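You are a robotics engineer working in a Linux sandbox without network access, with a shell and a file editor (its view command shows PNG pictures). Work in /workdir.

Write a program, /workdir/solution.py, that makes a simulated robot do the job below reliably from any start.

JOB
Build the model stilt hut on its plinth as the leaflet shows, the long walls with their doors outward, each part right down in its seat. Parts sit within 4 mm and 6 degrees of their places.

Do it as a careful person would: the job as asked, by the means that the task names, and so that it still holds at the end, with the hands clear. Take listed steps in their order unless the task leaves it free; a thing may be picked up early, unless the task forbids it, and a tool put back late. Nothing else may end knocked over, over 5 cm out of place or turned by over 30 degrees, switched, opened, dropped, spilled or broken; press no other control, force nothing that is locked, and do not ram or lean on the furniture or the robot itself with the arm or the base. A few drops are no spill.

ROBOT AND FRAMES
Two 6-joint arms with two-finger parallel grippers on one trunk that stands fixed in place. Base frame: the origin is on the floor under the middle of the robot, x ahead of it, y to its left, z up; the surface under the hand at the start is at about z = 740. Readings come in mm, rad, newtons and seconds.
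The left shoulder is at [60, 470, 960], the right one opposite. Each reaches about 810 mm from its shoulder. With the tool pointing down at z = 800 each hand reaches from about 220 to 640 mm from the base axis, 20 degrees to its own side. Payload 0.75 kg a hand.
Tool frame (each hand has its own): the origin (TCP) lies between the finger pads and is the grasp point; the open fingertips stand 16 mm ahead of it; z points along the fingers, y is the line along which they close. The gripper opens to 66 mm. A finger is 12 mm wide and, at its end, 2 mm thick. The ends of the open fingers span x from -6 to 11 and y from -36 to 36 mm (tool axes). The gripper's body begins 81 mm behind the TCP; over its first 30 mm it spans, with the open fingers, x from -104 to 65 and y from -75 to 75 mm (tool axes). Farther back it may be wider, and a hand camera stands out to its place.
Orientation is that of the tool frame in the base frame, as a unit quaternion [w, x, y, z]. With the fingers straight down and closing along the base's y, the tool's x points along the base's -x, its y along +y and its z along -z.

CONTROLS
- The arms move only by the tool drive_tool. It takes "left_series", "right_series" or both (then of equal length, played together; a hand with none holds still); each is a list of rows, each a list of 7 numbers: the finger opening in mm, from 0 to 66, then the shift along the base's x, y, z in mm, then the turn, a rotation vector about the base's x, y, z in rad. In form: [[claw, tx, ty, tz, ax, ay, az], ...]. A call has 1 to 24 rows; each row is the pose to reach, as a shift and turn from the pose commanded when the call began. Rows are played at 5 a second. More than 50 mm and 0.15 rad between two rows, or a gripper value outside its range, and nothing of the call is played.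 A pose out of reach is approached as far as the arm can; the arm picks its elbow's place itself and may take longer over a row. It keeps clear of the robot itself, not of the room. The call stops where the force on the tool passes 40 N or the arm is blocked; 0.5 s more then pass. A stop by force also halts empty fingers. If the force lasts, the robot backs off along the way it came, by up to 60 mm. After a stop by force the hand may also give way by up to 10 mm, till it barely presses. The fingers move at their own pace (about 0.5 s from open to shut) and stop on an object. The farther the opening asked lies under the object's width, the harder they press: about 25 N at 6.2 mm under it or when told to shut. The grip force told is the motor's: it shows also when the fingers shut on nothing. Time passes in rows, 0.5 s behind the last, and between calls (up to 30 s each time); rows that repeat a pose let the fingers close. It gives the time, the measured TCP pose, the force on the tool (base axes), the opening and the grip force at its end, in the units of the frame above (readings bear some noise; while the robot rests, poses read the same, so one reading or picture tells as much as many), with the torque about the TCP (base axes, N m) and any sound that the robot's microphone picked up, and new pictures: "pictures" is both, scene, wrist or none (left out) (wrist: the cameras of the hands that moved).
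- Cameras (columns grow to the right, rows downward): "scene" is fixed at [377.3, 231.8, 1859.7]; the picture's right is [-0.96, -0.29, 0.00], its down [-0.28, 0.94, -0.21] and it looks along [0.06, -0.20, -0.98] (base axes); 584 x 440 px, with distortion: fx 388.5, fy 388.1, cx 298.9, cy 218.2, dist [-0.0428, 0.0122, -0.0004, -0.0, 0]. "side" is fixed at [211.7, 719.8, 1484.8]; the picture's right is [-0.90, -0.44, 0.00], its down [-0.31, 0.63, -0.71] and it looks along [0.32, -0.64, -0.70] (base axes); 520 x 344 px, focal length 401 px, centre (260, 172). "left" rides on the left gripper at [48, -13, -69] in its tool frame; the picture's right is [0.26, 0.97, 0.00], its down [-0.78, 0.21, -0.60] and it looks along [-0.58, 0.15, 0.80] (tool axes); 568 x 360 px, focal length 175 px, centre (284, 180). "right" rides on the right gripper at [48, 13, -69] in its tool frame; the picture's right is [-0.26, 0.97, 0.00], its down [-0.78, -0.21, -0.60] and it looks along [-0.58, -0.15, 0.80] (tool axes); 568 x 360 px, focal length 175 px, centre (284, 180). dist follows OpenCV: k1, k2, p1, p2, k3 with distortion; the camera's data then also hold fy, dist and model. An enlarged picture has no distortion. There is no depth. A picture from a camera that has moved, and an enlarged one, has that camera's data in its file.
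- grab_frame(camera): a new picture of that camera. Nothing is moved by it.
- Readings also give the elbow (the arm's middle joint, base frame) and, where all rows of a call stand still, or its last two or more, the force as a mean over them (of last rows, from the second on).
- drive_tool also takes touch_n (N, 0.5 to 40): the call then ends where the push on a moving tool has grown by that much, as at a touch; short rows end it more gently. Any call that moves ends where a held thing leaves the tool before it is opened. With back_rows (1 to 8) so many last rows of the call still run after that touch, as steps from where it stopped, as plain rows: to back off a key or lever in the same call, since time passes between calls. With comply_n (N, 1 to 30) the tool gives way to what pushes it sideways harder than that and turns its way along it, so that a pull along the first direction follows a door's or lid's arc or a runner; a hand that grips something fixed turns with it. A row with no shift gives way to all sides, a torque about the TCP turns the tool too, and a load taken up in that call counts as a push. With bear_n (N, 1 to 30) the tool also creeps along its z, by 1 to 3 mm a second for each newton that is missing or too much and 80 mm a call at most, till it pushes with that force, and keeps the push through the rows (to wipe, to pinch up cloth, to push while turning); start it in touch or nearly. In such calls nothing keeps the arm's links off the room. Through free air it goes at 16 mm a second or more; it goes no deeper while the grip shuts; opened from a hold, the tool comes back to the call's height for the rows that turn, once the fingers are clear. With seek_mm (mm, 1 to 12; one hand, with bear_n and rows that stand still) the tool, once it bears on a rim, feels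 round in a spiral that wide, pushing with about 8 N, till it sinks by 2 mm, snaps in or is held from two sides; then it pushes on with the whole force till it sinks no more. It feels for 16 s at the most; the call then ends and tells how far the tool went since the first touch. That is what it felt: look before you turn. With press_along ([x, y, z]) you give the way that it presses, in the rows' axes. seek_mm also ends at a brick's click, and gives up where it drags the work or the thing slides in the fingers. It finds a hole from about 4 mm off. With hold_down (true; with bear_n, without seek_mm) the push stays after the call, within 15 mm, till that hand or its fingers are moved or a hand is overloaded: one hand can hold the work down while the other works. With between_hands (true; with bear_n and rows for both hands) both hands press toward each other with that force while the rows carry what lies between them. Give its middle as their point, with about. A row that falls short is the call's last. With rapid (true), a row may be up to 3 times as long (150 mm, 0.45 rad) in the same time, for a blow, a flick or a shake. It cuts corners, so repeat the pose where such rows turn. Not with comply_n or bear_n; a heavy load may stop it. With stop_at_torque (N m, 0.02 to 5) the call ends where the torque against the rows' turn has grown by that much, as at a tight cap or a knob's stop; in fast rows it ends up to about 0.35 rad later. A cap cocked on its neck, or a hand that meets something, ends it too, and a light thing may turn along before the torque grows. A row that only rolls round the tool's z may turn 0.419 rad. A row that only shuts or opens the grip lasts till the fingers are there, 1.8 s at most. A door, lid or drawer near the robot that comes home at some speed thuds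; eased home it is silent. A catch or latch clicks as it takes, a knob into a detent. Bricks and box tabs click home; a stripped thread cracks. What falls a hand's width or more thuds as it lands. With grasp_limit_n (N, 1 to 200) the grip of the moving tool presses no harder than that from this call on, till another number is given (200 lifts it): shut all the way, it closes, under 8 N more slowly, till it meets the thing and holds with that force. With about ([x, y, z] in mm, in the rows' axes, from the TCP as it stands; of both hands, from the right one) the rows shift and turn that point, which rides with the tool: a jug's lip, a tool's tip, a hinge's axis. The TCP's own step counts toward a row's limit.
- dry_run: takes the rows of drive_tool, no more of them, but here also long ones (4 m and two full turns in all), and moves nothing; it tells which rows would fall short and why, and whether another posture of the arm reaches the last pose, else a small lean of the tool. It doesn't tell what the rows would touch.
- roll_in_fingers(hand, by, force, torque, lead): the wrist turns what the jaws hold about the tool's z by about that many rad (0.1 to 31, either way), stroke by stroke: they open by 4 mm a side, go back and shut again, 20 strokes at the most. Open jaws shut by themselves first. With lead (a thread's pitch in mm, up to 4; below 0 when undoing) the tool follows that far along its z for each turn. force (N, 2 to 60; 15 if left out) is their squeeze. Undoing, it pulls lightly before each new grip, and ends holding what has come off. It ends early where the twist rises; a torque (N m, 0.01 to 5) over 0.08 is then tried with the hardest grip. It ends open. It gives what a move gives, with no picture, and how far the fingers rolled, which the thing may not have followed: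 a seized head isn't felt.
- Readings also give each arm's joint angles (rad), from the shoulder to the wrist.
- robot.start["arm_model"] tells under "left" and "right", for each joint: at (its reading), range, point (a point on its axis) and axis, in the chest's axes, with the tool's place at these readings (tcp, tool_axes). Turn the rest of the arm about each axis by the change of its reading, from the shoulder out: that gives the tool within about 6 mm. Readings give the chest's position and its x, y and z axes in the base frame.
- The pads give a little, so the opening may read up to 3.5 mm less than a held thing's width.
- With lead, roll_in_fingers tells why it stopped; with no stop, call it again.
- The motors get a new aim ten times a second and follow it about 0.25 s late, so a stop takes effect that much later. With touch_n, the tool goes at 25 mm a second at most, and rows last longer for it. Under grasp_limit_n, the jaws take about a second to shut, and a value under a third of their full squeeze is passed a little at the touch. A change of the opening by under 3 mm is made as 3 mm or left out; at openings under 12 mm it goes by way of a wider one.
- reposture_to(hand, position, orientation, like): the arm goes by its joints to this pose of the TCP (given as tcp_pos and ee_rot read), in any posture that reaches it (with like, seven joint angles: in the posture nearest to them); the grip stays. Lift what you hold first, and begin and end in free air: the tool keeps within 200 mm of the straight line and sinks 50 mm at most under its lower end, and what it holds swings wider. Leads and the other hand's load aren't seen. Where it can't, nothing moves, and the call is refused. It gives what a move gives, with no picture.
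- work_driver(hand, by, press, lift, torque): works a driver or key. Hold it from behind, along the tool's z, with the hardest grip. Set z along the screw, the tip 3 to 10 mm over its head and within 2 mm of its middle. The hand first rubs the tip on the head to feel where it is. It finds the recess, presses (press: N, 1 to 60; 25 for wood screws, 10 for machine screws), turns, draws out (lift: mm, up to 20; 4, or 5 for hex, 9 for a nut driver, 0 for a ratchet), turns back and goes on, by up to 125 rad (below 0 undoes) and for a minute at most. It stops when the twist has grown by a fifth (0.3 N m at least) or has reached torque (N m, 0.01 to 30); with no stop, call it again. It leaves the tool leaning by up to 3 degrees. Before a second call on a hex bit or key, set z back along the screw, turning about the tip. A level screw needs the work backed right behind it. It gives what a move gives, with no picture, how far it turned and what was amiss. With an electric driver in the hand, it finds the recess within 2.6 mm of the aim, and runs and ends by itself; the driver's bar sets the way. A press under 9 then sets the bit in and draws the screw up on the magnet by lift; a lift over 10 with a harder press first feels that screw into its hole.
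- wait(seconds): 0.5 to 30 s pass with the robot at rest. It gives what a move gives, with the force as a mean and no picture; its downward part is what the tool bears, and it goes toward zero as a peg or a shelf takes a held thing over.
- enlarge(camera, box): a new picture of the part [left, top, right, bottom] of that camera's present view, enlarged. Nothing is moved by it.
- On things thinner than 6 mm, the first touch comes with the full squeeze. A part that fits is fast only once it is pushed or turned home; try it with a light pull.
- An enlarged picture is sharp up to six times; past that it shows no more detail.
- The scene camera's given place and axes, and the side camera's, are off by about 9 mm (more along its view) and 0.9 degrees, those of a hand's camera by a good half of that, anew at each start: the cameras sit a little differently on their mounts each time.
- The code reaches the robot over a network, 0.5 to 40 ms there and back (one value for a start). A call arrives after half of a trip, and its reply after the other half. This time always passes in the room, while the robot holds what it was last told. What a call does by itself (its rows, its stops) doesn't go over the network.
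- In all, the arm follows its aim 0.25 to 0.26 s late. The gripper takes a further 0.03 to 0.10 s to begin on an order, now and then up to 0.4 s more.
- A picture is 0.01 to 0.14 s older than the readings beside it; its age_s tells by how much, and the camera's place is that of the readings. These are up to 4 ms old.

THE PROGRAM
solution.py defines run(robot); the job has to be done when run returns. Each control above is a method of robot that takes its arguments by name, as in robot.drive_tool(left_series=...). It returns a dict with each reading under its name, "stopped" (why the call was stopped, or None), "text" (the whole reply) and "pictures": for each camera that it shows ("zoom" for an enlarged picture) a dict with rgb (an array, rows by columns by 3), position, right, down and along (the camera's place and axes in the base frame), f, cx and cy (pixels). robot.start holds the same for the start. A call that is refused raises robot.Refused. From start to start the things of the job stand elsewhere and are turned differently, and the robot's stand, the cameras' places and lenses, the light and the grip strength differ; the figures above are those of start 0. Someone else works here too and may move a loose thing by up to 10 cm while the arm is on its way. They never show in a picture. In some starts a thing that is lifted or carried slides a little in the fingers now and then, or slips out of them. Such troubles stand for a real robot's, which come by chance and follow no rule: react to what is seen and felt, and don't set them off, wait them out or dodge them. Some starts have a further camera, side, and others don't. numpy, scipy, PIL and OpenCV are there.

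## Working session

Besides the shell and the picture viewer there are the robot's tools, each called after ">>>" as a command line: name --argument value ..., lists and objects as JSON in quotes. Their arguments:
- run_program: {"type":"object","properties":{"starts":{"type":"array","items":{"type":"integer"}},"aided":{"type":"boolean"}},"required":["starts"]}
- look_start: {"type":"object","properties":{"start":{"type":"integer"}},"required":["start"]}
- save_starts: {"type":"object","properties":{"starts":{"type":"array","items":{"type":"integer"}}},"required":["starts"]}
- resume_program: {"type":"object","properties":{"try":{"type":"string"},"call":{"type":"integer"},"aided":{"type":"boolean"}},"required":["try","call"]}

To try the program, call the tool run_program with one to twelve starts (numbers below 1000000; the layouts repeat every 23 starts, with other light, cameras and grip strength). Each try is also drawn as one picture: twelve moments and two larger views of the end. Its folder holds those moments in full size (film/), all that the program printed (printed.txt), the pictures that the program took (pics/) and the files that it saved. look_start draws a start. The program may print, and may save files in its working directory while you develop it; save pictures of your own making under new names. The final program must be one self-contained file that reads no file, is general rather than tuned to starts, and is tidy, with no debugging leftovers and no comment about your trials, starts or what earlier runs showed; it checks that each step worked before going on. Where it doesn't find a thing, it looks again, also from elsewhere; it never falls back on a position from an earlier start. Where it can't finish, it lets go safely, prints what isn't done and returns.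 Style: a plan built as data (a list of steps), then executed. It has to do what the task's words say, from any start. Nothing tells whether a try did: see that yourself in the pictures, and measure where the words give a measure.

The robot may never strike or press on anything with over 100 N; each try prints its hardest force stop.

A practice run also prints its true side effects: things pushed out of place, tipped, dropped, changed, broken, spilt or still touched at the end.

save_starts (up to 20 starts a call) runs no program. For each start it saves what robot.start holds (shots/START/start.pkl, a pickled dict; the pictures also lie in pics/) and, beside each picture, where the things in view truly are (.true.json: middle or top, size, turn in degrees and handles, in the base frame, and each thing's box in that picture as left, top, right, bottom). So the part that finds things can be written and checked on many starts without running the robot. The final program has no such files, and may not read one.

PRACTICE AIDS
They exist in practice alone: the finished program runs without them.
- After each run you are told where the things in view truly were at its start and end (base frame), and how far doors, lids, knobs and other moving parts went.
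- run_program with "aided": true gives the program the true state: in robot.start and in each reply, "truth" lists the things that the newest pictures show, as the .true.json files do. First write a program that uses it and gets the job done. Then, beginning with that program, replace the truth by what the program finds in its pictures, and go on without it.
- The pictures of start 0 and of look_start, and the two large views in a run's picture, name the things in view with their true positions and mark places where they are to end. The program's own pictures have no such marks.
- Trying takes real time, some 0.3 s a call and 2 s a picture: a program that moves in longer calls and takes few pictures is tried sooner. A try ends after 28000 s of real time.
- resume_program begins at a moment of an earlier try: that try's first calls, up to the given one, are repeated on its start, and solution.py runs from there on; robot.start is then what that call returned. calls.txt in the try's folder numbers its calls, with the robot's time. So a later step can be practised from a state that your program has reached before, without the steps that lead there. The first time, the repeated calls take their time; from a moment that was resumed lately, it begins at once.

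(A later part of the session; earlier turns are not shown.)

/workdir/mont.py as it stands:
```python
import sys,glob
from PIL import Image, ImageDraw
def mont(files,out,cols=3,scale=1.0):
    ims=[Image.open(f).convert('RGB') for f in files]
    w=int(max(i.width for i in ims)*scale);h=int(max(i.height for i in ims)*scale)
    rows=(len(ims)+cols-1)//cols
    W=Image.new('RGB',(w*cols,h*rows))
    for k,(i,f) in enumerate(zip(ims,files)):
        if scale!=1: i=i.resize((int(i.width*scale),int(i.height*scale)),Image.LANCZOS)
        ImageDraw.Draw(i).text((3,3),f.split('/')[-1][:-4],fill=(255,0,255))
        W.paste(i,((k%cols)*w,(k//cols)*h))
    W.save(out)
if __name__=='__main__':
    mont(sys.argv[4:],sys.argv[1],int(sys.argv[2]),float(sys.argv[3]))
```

```bash
cd /workdir; ls runs/094_start329/pics | grep png | sed 's/_/ /' | sort -n | awk '{print $1"_"$2}' | grep -v zoom | tr '\n' ' ' | tail -c 1500; echo; python3 mont.py v/a.png 3 1.0 runs/094_start329/pics/10{79,80,81,82,83,84,85,86,90}_zoom.png; cat dev/m10_choose.py
```

```text
ng 484_left.png 490_left.png 495_scene.png 505_left.png 506_left.png 512_left.png 516_left.png 517_left.png 525_left.png 526_left.png 533_left.png 537_left.png 538_left.png 545_left.png 549_left.png 550_left.png 557_right.png 558_right.png 565_right.png 566_right.png 573_left.png 578_right.png 579_right.png 587_right.png 588_right.png 594_right.png 595_right.png 603_left.png 607_right.png 613_right.png 625_right.png 630_right.png 642_right.png 646_right.png 651_right.png 663_right.png 668_right.png 680_right.png 684_right.png 690_right.png 704_right.png 709_right.png 720_right.png 724_right.png 730_right.png 740_right.png 745_right.png 754_right.png 759_left.png 774_scene.png 784_left.png 788_left.png 789_left.png 795_left.png 798_left.png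 799_left.png 807_left.png 808_left.png 815_left.png 819_left.png 820_left.png 827_left.png 830_left.png 831_left.png 839_right.png 840_right.png 846_right.png 847_right.png 854_left.png 859_right.png 860_right.png 868_right.png 869_right.png 875_right.png 876_right.png 883_left.png 887_left.png 906_scene.png 917_left.png 921_left.png 924_left.png 927_left.png 930_left.png 931_left.png 938_left.png 941_left.png 942_left.png 949_left.png 953_scene.png 963_left.png 968_left.png 983_scene.png 993_left.png 998_left.png 1003_left.png 1017_left.png 1022_left.png 1033_left.png 1039_left.png 1055_scene.png 1065_left.png 1071_scene.png 1082_scene.png 1092_left.png 1098_scene.png 1108_left.png 1114_scene.png 1124_left.png 1130_scene.png 1141_left.png 
from m9_hand import *
# ---------------------------------------------------------------- choosing how to carry a part

Carry = collections.namedtuple("Carry", "cost hand part grasp entry width place seat tilt", defaults=[None] * 7 + [np.eye(4)])
NO_CARRY = Carry(np.inf)
RELAY_COST, AWKWARD = 3.0, 8.0


def cheapest(carries):
    return min([NO_CARRY, *carries], key=lambda carry: carry.cost)


def carry_by(cost, hand, part, grasps, row, place, seat=None):
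    return Carry(cost, hand, part, grasps.tools[row], grasps.entries[row], grasps.widths[row], place, seat)


@functools.cache
def upright_grasps(kind):
    return Grasps.of(kind, [STANDING]).suited(STANDING)


def grasps_between(kind, first, second):
    """The grasps that take a part as it lies at a first pose and put it down as at a second."""
    if max(lean_of(first), lean_of(second)) < 8 * DEG:
        return upright_grasps(kind)
    return Grasps.of(kind, [first, second], 0.5).suited(first, 0.5).suited(second, 0.2, kind == "flag" and second is STANDING)


def turn_about(angle, pivot, axis):
    return pose(pivot, rot(angle * axis)) @ pose(-pivot)


def teeterings(kind, first):
    """Tilts about an edge of its base from which a part sinks back onto it, each with the grasps that get it there from a first pose."""
    shape = SHAPES[kind]
    for outward in np.array(SIDES + ENDS, float):
        pivot, axis = outward * (shape.corners[shape.corners[:, 2] < 0.1] @ outward).max(), np.cross(UP, outward)
        for angle in math.atan2((pivot - shape.centre) @ outward, shape.centre[2]) - np.array([10, 22, 38]) * DEG:
            tilt = turn_about(angle, pivot, axis)
            grasps = grasps_between(kind, first, STANDING @ tilt)
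            for sunk in (turn_about(share * angle, pivot, axis) for share in (0.8, 0.6, 0.4)):
                grasps = grasps.some(clear_of_itself(kind, STANDING @ sunk, inverse(sunk) @ tilt @ grasps.tools, grasps.widths + 9))
            if angle > 15 * DEG and len(grasps):
                yield tilt, grasps


@functools.cache
def stopovers(kind):
    """The resting poses from which a part can be stood upright, with the carries that takes and the grasps for the first."""
    found, waiting = [(STANDING, 0, upright_grasps(kind))], dict(enumerate(RESTS[kind][1:]))
    for goal, carries, _ in found:
        for i, rest in list(waiting.items()):
            grasps = grasps_between(kind, rest, goal)
            if len(grasps):
                found.append((waiting.pop(i), carries + 1, grasps.varied()))
    for rest in waiting.values():
        ways = [grasps for _, grasps in teeterings(kind, rest)]
        found += [(rest, 3, ways[0].joined(ways[1:]).varied())] if ways else []
    return found


@functools.cache
def seating_tools():
    """For each seat, the tool poses in the plinth's frame that the hut leaves room for at its turn, and their costs."""
    plinth = Body("plinth", SHAPES["plinth"], upright(500, 0, TABLE_Z))
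    built, found = [plinth], []
    for stage in leaflet_stages():
        relief = Relief(built)
        for seat in stage:
            grasps, variants = upright_grasps(seat.kind), np.array(seat.variants[:1 if seat.kind == "stilt" else 2])
            tools = (variants[:, None] @ grasps.tools).reshape(-1, 4, 4)
            fingers = placed_fingers(plinth.world @ tools, np.tile(np.minimum(grasps.widths + 5, WIDEST), len(variants)))
            lift = np.maximum(relief.lift(fingers, 2, 1.0), relief.lift(placed(plinth.world @ tools, PALM_POINTS[1]), 8, 4))
            found.append((seat, tools[lift <= seat.spare], (np.tile(grasps.costs, len(variants)) + 0.5 * (lift > 0))[lift <= seat.spare]))
        built += [Body(seat.kind, SHAPES[seat.kind], seat.place, plinth) for seat in stage]
    return found


def dragged(place, point, shift):
    """Where the plinth ends up when one of its points is dragged by a shift; it rubs on the table at its corners."""
    for _ in range(10):
        swing = np.cross(UP, place[:3, :3] @ point)
        turn = swing @ shift / 10 / (SHAPES["plinth"].radius ** 2 + swing @ swing)
        place = pose(place[:3, 3] + shift / 10 - turn * swing, rot_z(turn) @ place[:3, :3])
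    return place


def in_place(origin, place, share):
    """Whether the plinth is within this share of how far it may be moved and turned."""
    gap = gap_between(origin, place)
    return norm(gap[:3]) < 50 * share and abs(gap[5]) < 30 * DEG * share


def pushing_tools(outward):
    """Tool poses in the plinth's frame with both fingertips at the middle of its side that faces this way."""
    aheads = [(-math.sin(tilt) * outward - math.cos(tilt) * UP, way * np.cross(UP, outward)) for tilt in TILTS[2:6] for way in BOTH]
    rotations = np.array([np.array([np.cross(closing, ahead), closing, ahead]).T for ahead, closing in aheads])
    return poses_of(outward * (SHAPES["plinth"].high + 4) + 0.5 * PLINTH_TOP * UP - rotations @ TIP, rotations)


class Planner:
    def __init__(self, site, hands):
        self.site, self.hands, self.whim = site, hands, 0.0
        self.random = np.random.default_rng(0)

    def takes(self, part, rest, relief, askew, grasps=None):
        """For each hand that has any, the priced grasps that take a part from where it is and can put it down in a resting pose."""
        grasps = grasps or grasps_between(part.name, part.world, rest)
        if askew:
            grasps = grasps.joined([grasps.askew(part.world, s * lean * DEG, s * twist * DEG)
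                                    for lean, twist in ((10, 0), (18, 0), (0, 14), (0, 26)) for s in BOTH])
        costs = {hand: rate_tools(hand, relief, part.world @ grasps.entries, grasps.widths + 9, 30, 1.5)[0] for hand in self.hands if len(grasps)}
        return {hand: grasps.priced(cost + self.whim * self.random.random(len(cost))) for hand, cost in costs.items() if np.isfinite(cost).any()}

    def seatings(self, hand, relief, seat, tools, widths, caution=1.0):
        """For each of some grasps: the cost of seating a part with it, the variant of the seat, and the height to let go at."""
        tools = (self.site.plinth.world @ np.array(seat.variants))[:, None] @ tools
        rated = rate_tools(hand, relief, tools.reshape(-1, 4, 4), np.tile(widths + 5, len(tools)), seat.depth + 12, seat.spare, caution)
        costs, lifts = (a.reshape(len(tools), -1) for a in rated)
        variants = costs.argmin(0)
        return costs.min(0), variants, lifts[variants, np.arange(len(variants))]

    def finals(self, seat, relief):
        """For each hand that has any, the priced grasps with which it can fill a seat."""
        grasps = upright_grasps(seat.kind)
        finals = {hand: grasps.priced(self.seatings(hand, relief, seat, grasps.tools, grasps.widths)[0]) for hand in self.hands}
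        return {hand: grasps.varied() for hand, grasps in finals.items() if len(grasps)}

    def free_places(self, part, rest, avoid=(), on_plinth=False):
        """Poses in which a part could rest on the table or on the plinth, well clear of all else."""
        base, low, high = ((shifted(self.site.plinth.world, PLINTH_TOP * UP), (-85, -80), (85, 80)) if on_plinth
                           else (self.site.table.world, (-280, -480), (120, 480)))
        x, y, yaw = self.random.uniform((*low, -math.pi), (*high, math.pi), (12000, 3)).T
        middle = apply(rest, part.shape.centre) * (1, 1, 0) + (0, 0, TABLE_Z)
        places = base @ poses_of(np.c_[x, y, 0 * x], Rotation.from_rotvec(np.outer(yaw, UP)).as_matrix()) @ shifted(rest, -middle)
        relief = Relief([thing for thing in self.site.things if thing is not part] + list(avoid))
        points = np.vstack([part.shape.start[::3], 0.4 * part.shape.start[::8] + 0.6 * part.shape.middle])
        return places[relief.heights(placed(places, points), 12).max(1) < base[2, 3] + 1][:3000]

    def brink(self, part, places):
        """The cost of places near the table's edges, where a part that slips would fall to the floor."""
        table = self.site.table
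        middles = placed(inverse(table.world) @ places, part.shape.centre[None])[:, 0, :2]
        return 2.5 * np.square(np.maximum(1 - (table.shape.high[:2] - abs(middles)).min(1) / 130, 0))

    def best_at(self, places, relief, options):
        """For each place, the cheapest of the hands' grasps there: its cost, hand and row. Without a relief only reach counts."""
        best = np.full((3, len(places)), np.inf)
        for hand, grasps in options.items():
            tools = places[:, None] @ grasps.tools
            costs = strain(hand, tools) + grasps.costs
            rows = np.nonzero(np.isfinite(costs) & (costs <= np.sort(costs, axis=1)[:, :6][:, -1:]))
            if relief and len(rows[0]):
                costs[:] = np.inf
                costs[rows] = grasps.costs[rows[1]] + rate_tools(hand, relief, tools[rows], grasps.widths[rows[1]] + 9, 30)[0]
            better = costs.min(1) < best[0]
            best[:, better] = np.array([costs.min(1), np.full(len(places), self.hands.index(hand)), costs.argmin(1)])[:, better]
        return best

    def relay(self, part, places, relief, takes, later, gives):
        """The best carry that puts a part down where, in a later relief, a hand can take it with one of the grasps that it gives on with."""
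        rough = self.best_at(places, None, takes)[0] + self.best_at(places, None, gives)[0] + self.brink(part, places)
        places = places[np.argsort(rough)[:min(150, np.isfinite(rough).sum())]]
        first, second = self.best_at(places, relief, takes), self.best_at(places, later, gives)
        costs = first[0] + second[0] + self.brink(part, places)
        if not np.isfinite(costs).any():
            return NO_CARRY
        i = costs.argmin()
        hand = self.hands[int(first[1, i])]
        return carry_by(costs[i], hand, part, takes[hand], int(first[2, i]), places[i])

    def relays(self, part, relief, finals, askew, limit=np.inf, avoid=()):
        """The best carry under a limit of cost that begins to stand a part where a hand can take it with a final grasp."""
        best, last = NO_CARRY, min(grasps.costs.min() for grasps in finals.values())
        for rest, carries, onward in stopovers(part.name)[:1 if lean_of(part.world) < 8 * DEG else None]:
            gives, later = ({hand: onward for hand in self.hands}, last + 2 * RELAY_COST * carries) if carries else (finals, 0)
            takes = {hand: grasps.varied() for hand, grasps in self.takes(part, rest, relief, askew).items()}
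            least = sum(min((grasps.costs.min() for grasps in side.values()), default=np.inf) for side in (takes, gives))
            if least + later + RELAY_COST < min(limit, best.cost):
                carry = self.relay(part, self.free_places(part, rest, avoid), relief, takes, relief, gives)
                best = cheapest([best, carry._replace(cost=carry.cost + later + RELAY_COST)])
        for tilt, grasps in teeterings(part.name, part.world) if lean_of(part.world) > 100 * DEG else ():
            takes = {hand: grasps.varied() for hand, grasps in self.takes(part, None, relief, False, grasps).items()}
            if takes:
                carry = self.relay(part, self.free_places(part, STANDING, avoid) @ tilt, relief, takes, relief, takes)
                best = cheapest([best, carry._replace(cost=carry.cost + last + 3 * RELAY_COST + 5 * lean_of(tilt), tilt=tilt)])
        return best

    def toward(self, seat, parts):
        """The best next carry toward filling a seat with one of these parts."""
        best, reliefs = NO_CARRY, {part: self.hands[0].relief(part) for part in parts}
        for askew in (False, True):
            for part, relief in reliefs.items():
                for hand, grasps in self.takes(part, STANDING, relief, askew).items():
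                    costs, variants, _ = self.seatings(hand, relief, seat, grasps.tools, grasps.widths)
                    row = (costs + grasps.costs).argmin()
                    best = cheapest([best, carry_by(costs[row] + grasps.costs[row], hand, part, grasps, row, seat.variants[variants[row]], seat)])
            for part, relief in reliefs.items() if best.cost > RELAY_COST + 1 else ():
                finals = self.finals(seat, relief)
                if finals:
                    best = cheapest([best, self.relays(part, relief, finals, askew, best.cost)])
            if best.cost < AWKWARD:
                break
        return best

    def aside(self, part, avoid=()):
        """The best carry that takes a part off where it is."""
        finals = {hand: upright_grasps(part.name).varied() for hand in self.hands}
        avoid = [*avoid, Body(part.name, part.shape, part.world)]
        return self.relays(part, self.hands[0].relief(part), finals, True, avoid=avoid)

    def awkward_seats(self, seats):
        """Plays the building through on the map: the seats that would be hard to fill, with the parts and things there by then."""
        site, things, found = self.site, self.site.things, []
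        site.things = list(things)
        for seat in seats:
            parts = [part for part in site.named(seat.kind) if part in things]
            carry = self.toward(seat, parts)
            if parts and carry.cost > AWKWARD:
                found.append((seat, parts, list(site.things), carry.cost))
            site.things = [thing for thing in site.things if thing is not (carry.part or next(iter(parts), None))]
            site.things.append(Body(seat.kind, SHAPES[seat.kind], seat.place, site.plinth))
        site.things = things
        return found

    def ready(self, seat, part, things):
        """The best carry that lays a part ready for a time when these things stand there, and the best one by way of the plinth."""
        relief, later = self.hands[0].relief(part), Relief([thing for thing in things if thing is not part] + [PLATFORM])
        takes = {hand: grasps.varied() for hand, grasps in self.takes(part, STANDING, relief, True).items()}
        finals = self.finals(seat, later)
        onward = {hand: upright_grasps(part.name).varied() for hand in finals if hand not in takes}
        return (self.relay(part, self.free_places(part, STANDING), relief, takes, later, finals),
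                self.relay(part, self.free_places(part, STANDING, on_plinth=True), relief, takes, relief, onward))

    def refuge(self, hand):
        """The best free place for what a hand holds; it is put down on an edge only if it can't be laid flat."""
        part, relief, options = hand.held, hand.relief(), []
        for tilt in np.array([0, 12, -12, 25, -25, 45, -45]) * DEG:
            for rest in RESTS[part.name]:
                tilted = rest @ pose(0 * UP, rot(tilt * part.local[1, :3]))
                places = self.free_places(part, raised(tilted, TABLE_Z - apply(tilted, part.shape.corners)[:, 2].min()))[:400]
                costs = rate_tools(hand, relief, places @ inverse(part.local), np.full(len(places), hand.width + 9), 45, 10.0)[0]
                costs += 3 * (rest is not STANDING) + self.brink(part, places) + np.linalg.norm(places[:, :2, 3] - part.middle[:2], axis=1) / 200
                options += [(costs.min(), places[costs.argmin()])] if np.isfinite(costs).any() else []
            if options:
                return min(options, key=lambda option: option[0])[1]
        raise Trouble(f"there is no place to put the {part.name} down")

    def pointings(self, point, backs, opening, rise):
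        """Hands and tool poses, the best first, that have the fingertips at a point, or so far back from it."""
        tools = np.concatenate([pointing_at(point) @ pose((0, 0, -back)) for back in backs])
        relief, away = self.hands[0].relief(), np.repeat(backs, len(POINTINGS)) / 60
        costs = [rate_tools(hand, relief, tools, np.full(len(tools), opening), rise)[0] + away for hand in self.hands]
        costs = np.ravel(costs) + (0.5 + self.whim) * self.random.random(2 * len(tools))
        return [(self.hands[i // len(tools)], tools[i % len(tools)]) for i in np.argsort(costs)[:min(16, np.isfinite(costs).sum())]]

    def strokes(self, part, reliefs, start, shift, extra):
        """For each hand, its best stroke of the fingertips along a line; reliefs are those with and without the part that is pushed."""
        tools, openings = pointing_at(start), np.full(len(POINTINGS), 10.0)
        for hand in self.hands:
            costs = rate_tools(hand, reliefs[0], tools, openings, 45)[0]
            for share in (0.5, 1.0) if np.isfinite(costs).any() else ():
                costs += rate_tools(hand, reliefs[1], pose(share * shift) @ tools, openings, 45)[0]
            yield Carry(costs.min() + extra, hand, part, inverse(part.world) @ tools[costs.argmin()], None, 10.0, shift)

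    def righting(self, part):
        """The best stroke of the fingertips that pushes the top of a leaning part till it all but stands."""
        reliefs, way = (self.hands[0].relief(), self.hands[0].relief(part)), -unit(part.world[:3, 2] * (1, 1, 0))
        shift = (part.shape.high[2] * math.sin(lean_of(part.world) - 5 * DEG) + 7) * way
        hinge = part.shape.high * unit(np.cross(way @ part.world[:3, :3], UP))
        tops = apply(part.world, np.outer((-0.93, -0.8, 0, 0.8, 0.93), hinge) + (part.shape.high[2] - 10) * UP)
        return cheapest(stroke for top in tops for stroke in self.strokes(part, reliefs, top - 20 * way, shift, 0.0))

    def stroke(self, part):
        """The best stroke of the fingertips that pushes a part along to where it is easier to take."""
        with_it, without, strokes = self.hands[0].relief(), self.hands[0].relief(part), []
        points, centre = apply(part.world, part.shape.start), apply(part.world, part.shape.centre)
        beside = self.hands[0].relief(part, *(thing for thing in self.site.things if thing.corners[:, 2].min() > points[:, 2].max()))

        def plight(shift):
            crowded = np.mean([(without.heights(points + shift, margin) > TABLE_Z).mean() for margin in (0, 12, 28)])
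            return 10 * crowded + norm((centre + shift - HANDOVER.middle)[:2]) / 50 + 2 * self.brink(part, shifted(part.world, shift)[None])[0]

        for heading, length in itertools.product(range(0, 360, 20), (35, 70)):
            along, aside, _ = ((points - centre) @ rot_z(heading * DEG)).T
            way, met = rot_z(heading * DEG)[:, 0], abs(aside) < 10
            start, shift = centre + (along[met].min(initial=0) - 14) * way, (length + 14) * way
            start[2] = without.heights(np.linspace(start, start + shift, 30), 7).max() + 5
            blocked = beside.lift(points + np.linspace(8 * way, length * way, 8)[:, None], 0, 0).max() > 4.5
            if blocked or start[2] > points[met, 2].max(initial=0) - 4 or plight(length * way) > plight(0 * way):
                continue
            strokes += self.strokes(part, (with_it, without), start, shift, plight(length * way) + self.whim * self.random.random())
        return cheapest(strokes)

    # ---- the plinth's place

    def detours(self, kind):
        """What each hand pays for having parts of a kind passed to it."""
        parts = [part for part in self.site.named(kind) if part.parent is not self.site.plinth]
        takers = {hand for part in parts for hand in self.takes(part, STANDING, self.hands[0].relief(part), False)}
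        return {hand: (hand not in takers) * (RELAY_COST - 1 + SHAPES[kind].radius / 40) for hand in self.hands}

    def reach_cost(self, place, detours):
        """How awkward some seats are to fill with the plinth at a place, the worst ones counting most."""
        costs = [min((np.maximum(strain(hand, place @ tools), strain(hand, raised(place @ tools, seat.depth + 12))) + costs).min() + detour
                     for hand, detour in detours[seat.label].items()) for seat, tools, costs in seating_tools() if seat.label in detours]
        return float(np.linalg.norm(np.minimum(costs, 20), 3))

    def handles(self):
        """For each hand, the grasps by which it can drag the plinth at its pegs."""
        plinth, grasps = self.site.plinth, upright_grasps("plinth")
        heights, relief = placed(grasps.tools, PAD_MIDDLE[None])[:, 0, 2] - PLINTH_TOP, self.hands[0].relief(plinth)
        grasps = grasps.priced(heights / 15 + 2 * self.whim * self.random.random(len(grasps)))
        return {hand: grasps.priced(rate_tools(hand, relief, plinth.world @ grasps.tools, grasps.widths + 9, 30)[0]) for hand in self.hands}

    def haul_by(self, handles, point, shift):
        """The best of the handles at a point of the plinth for dragging it by a shift."""
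        plinth, hauls = self.site.plinth, []
        for hand, grasps in handles.items():
            there = np.linalg.norm((placed(grasps.tools, PAD_MIDDLE[None])[:, 0] - point)[:, :2], axis=1) < 12
            tools = pose(shift) @ plinth.world @ grasps.tools
            grasps = grasps.priced(np.where(there, np.maximum(strain(hand, tools), strain(hand, raised(tools, 30))), np.inf))
            if len(grasps):
                hauls.append(carry_by(grasps.costs.min(), hand, plinth, grasps, grasps.costs.argmin(), (point, shift)))
        return cheapest(hauls)

    def swept(self, point, shift):
        """Where the plinth passes, with some room round it, as a point of it is dragged by a shift."""
        return [Body("room", SWEPT, dragged(self.site.plinth.world, point, share * shift)) for share in (0.5, 1.0)]

    def nearer(self, origin, seats):
        """The haul that best brings some seats within easy reach, if one is worth making and can be made good again."""
        plinth, site, by_kind = self.site.plinth, self.site, {kind: self.detours(kind) for kind in {seat.kind for seat in seats}}
        detours = {seat.label: by_kind[seat.kind] for seat in seats}
        best, handles = NO_CARRY._replace(cost=self.reach_cost(plinth.world, detours) - 0.6), self.handles()
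        self.was = best.cost  # dev
        for length, peg, heading in itertools.product((21, 42, 64, 85, 105), BOAT_PEGS + STAIR_PEGS, range(120, 241, 10)):
            point, shift = np.r_[peg, PLINTH_TOP], rot_z(heading * DEG) @ (length, 0, 0)
            place, room = dragged(plinth.world, point, shift), self.swept(point, shift)[-1]
            cost = 4.0 * (not in_place(origin, place, 0.9)) + abs(gap_between(origin, place)[5])
            cost += 0.6 * sum(common_area(room, thing) > 0 for thing in site.named(*KIT))
            if (cost + 4 < best.cost and not any(common_area(room, thing) for thing in site.named("rack", "leaflet"))
                    and apply(inverse(site.table.world), room.corners)[:, 0].min() > SHAPES["table"].low[0] - 10):
                haul = self.haul_by(handles, point, shift)
                cost += 0.15 * haul.cost + self.reach_cost(place, detours)
                if cost < best.cost and abs(gap_between(origin, place)[5]) < 20 * DEG:
                    best = haul._replace(cost=cost)
        return best if best.hand else NO_CARRY

    def homeward(self, origin):
        """The push on a side of the plinth that best takes it back toward where it stood."""
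        plinth, pushes = self.site.plinth, []
        relief, back = self.hands[0].relief(plinth), gap_between(plinth.world, origin)[:3]
        for hand, outward in itertools.product(self.hands, np.array(SIDES + ENDS, float)):
            way, tools = plinth.world[:3, :3] @ -outward, pushing_tools(outward)
            length = back @ way - 20
            for thing in self.site.named("rack", "leaflet"):
                while length > 5 and common_area(thing, Body("room", SWEPT, shifted(plinth.world, length * way))):
                    length -= 4
            costs = rate_tools(hand, relief, plinth.world @ tools, np.full(len(tools), WIDEST), 45)[0]
            costs += strain(hand, pose(length * way) @ plinth.world @ tools) + norm(back - length * way) / 2
            costs += 2 * self.whim * self.random.random(len(tools))
            if length > 5:
                pushes.append(Carry(costs.min(), hand, plinth, tools[costs.argmin()], None, None, length * way))
        return cheapest(pushes)Traceback (most recent call last):
  File "/workdir/mont.py", line 14, in <module>
    mont(sys.argv[4:],sys.argv[1],int(sys.argv[2]),float(sys.argv[3]))
    ~~~~^^^^^^^^^^^^^^^^^^^^^^^^^^^^^^^^^^^^^^^^^^^^^^^^^^^^^^^^^^^^^^
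  File "/workdir/mont.py", line 4, in mont
    ims=[Image.open(f).convert('RGB') for f in files]
         ~~~~~~~~~~^^^
    fp = builtins.open(filename, "rb")
FileNotFoundError: [Errno 2] No such file or directory: 'runs/094_start329/pics/1080_zoom.png'
```

View /workdir/v/a.png

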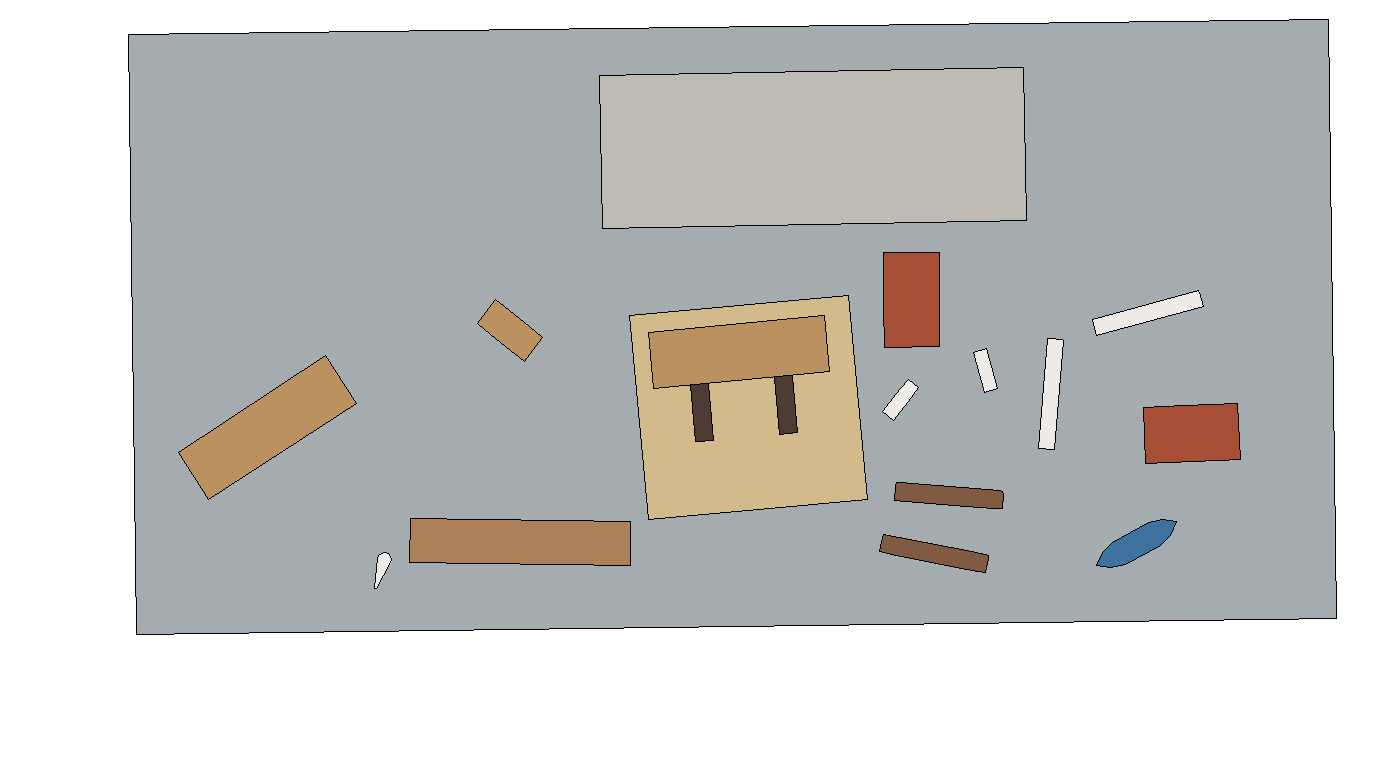

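```bash
cd /workdir; P=runs/094_start329/pics; ls $P | grep png | sort -n | tail -22 | tr '\n' ' '; python3 mont.py v/a.png 3 0.9 $P/490_left.png $P/495_scene.png $P/906_scene.png $P/953_scene.png $P/983_scene.png $P/1055_scene.png $P/1108_left.png $P/1124_left.png $P/1141_left.png; python3 mont.py v/b.png 3 0.8 $P/1142_zoom.png $P/1143_zoom.png $P/1125_zoom.png $P/1126_zoom.png  $P/1109_zoom.png $P/1093_zoom.png
```

```text
1116_zoom.png 1117_zoom.png 1118_zoom.png 1119_zoom.png 1120_zoom.png 1121_zoom.png 1122_zoom.png 1124_left.png 1125_zoom.png 1126_zoom.png 1130_scene.png 1131_zoom.png 1132_zoom.png 1133_zoom.png 1134_zoom.png 1135_zoom.png 1136_zoom.png 1137_zoom.png 1138_zoom.png 1141_left.png 1142_zoom.png 1143_zoom.png 
```

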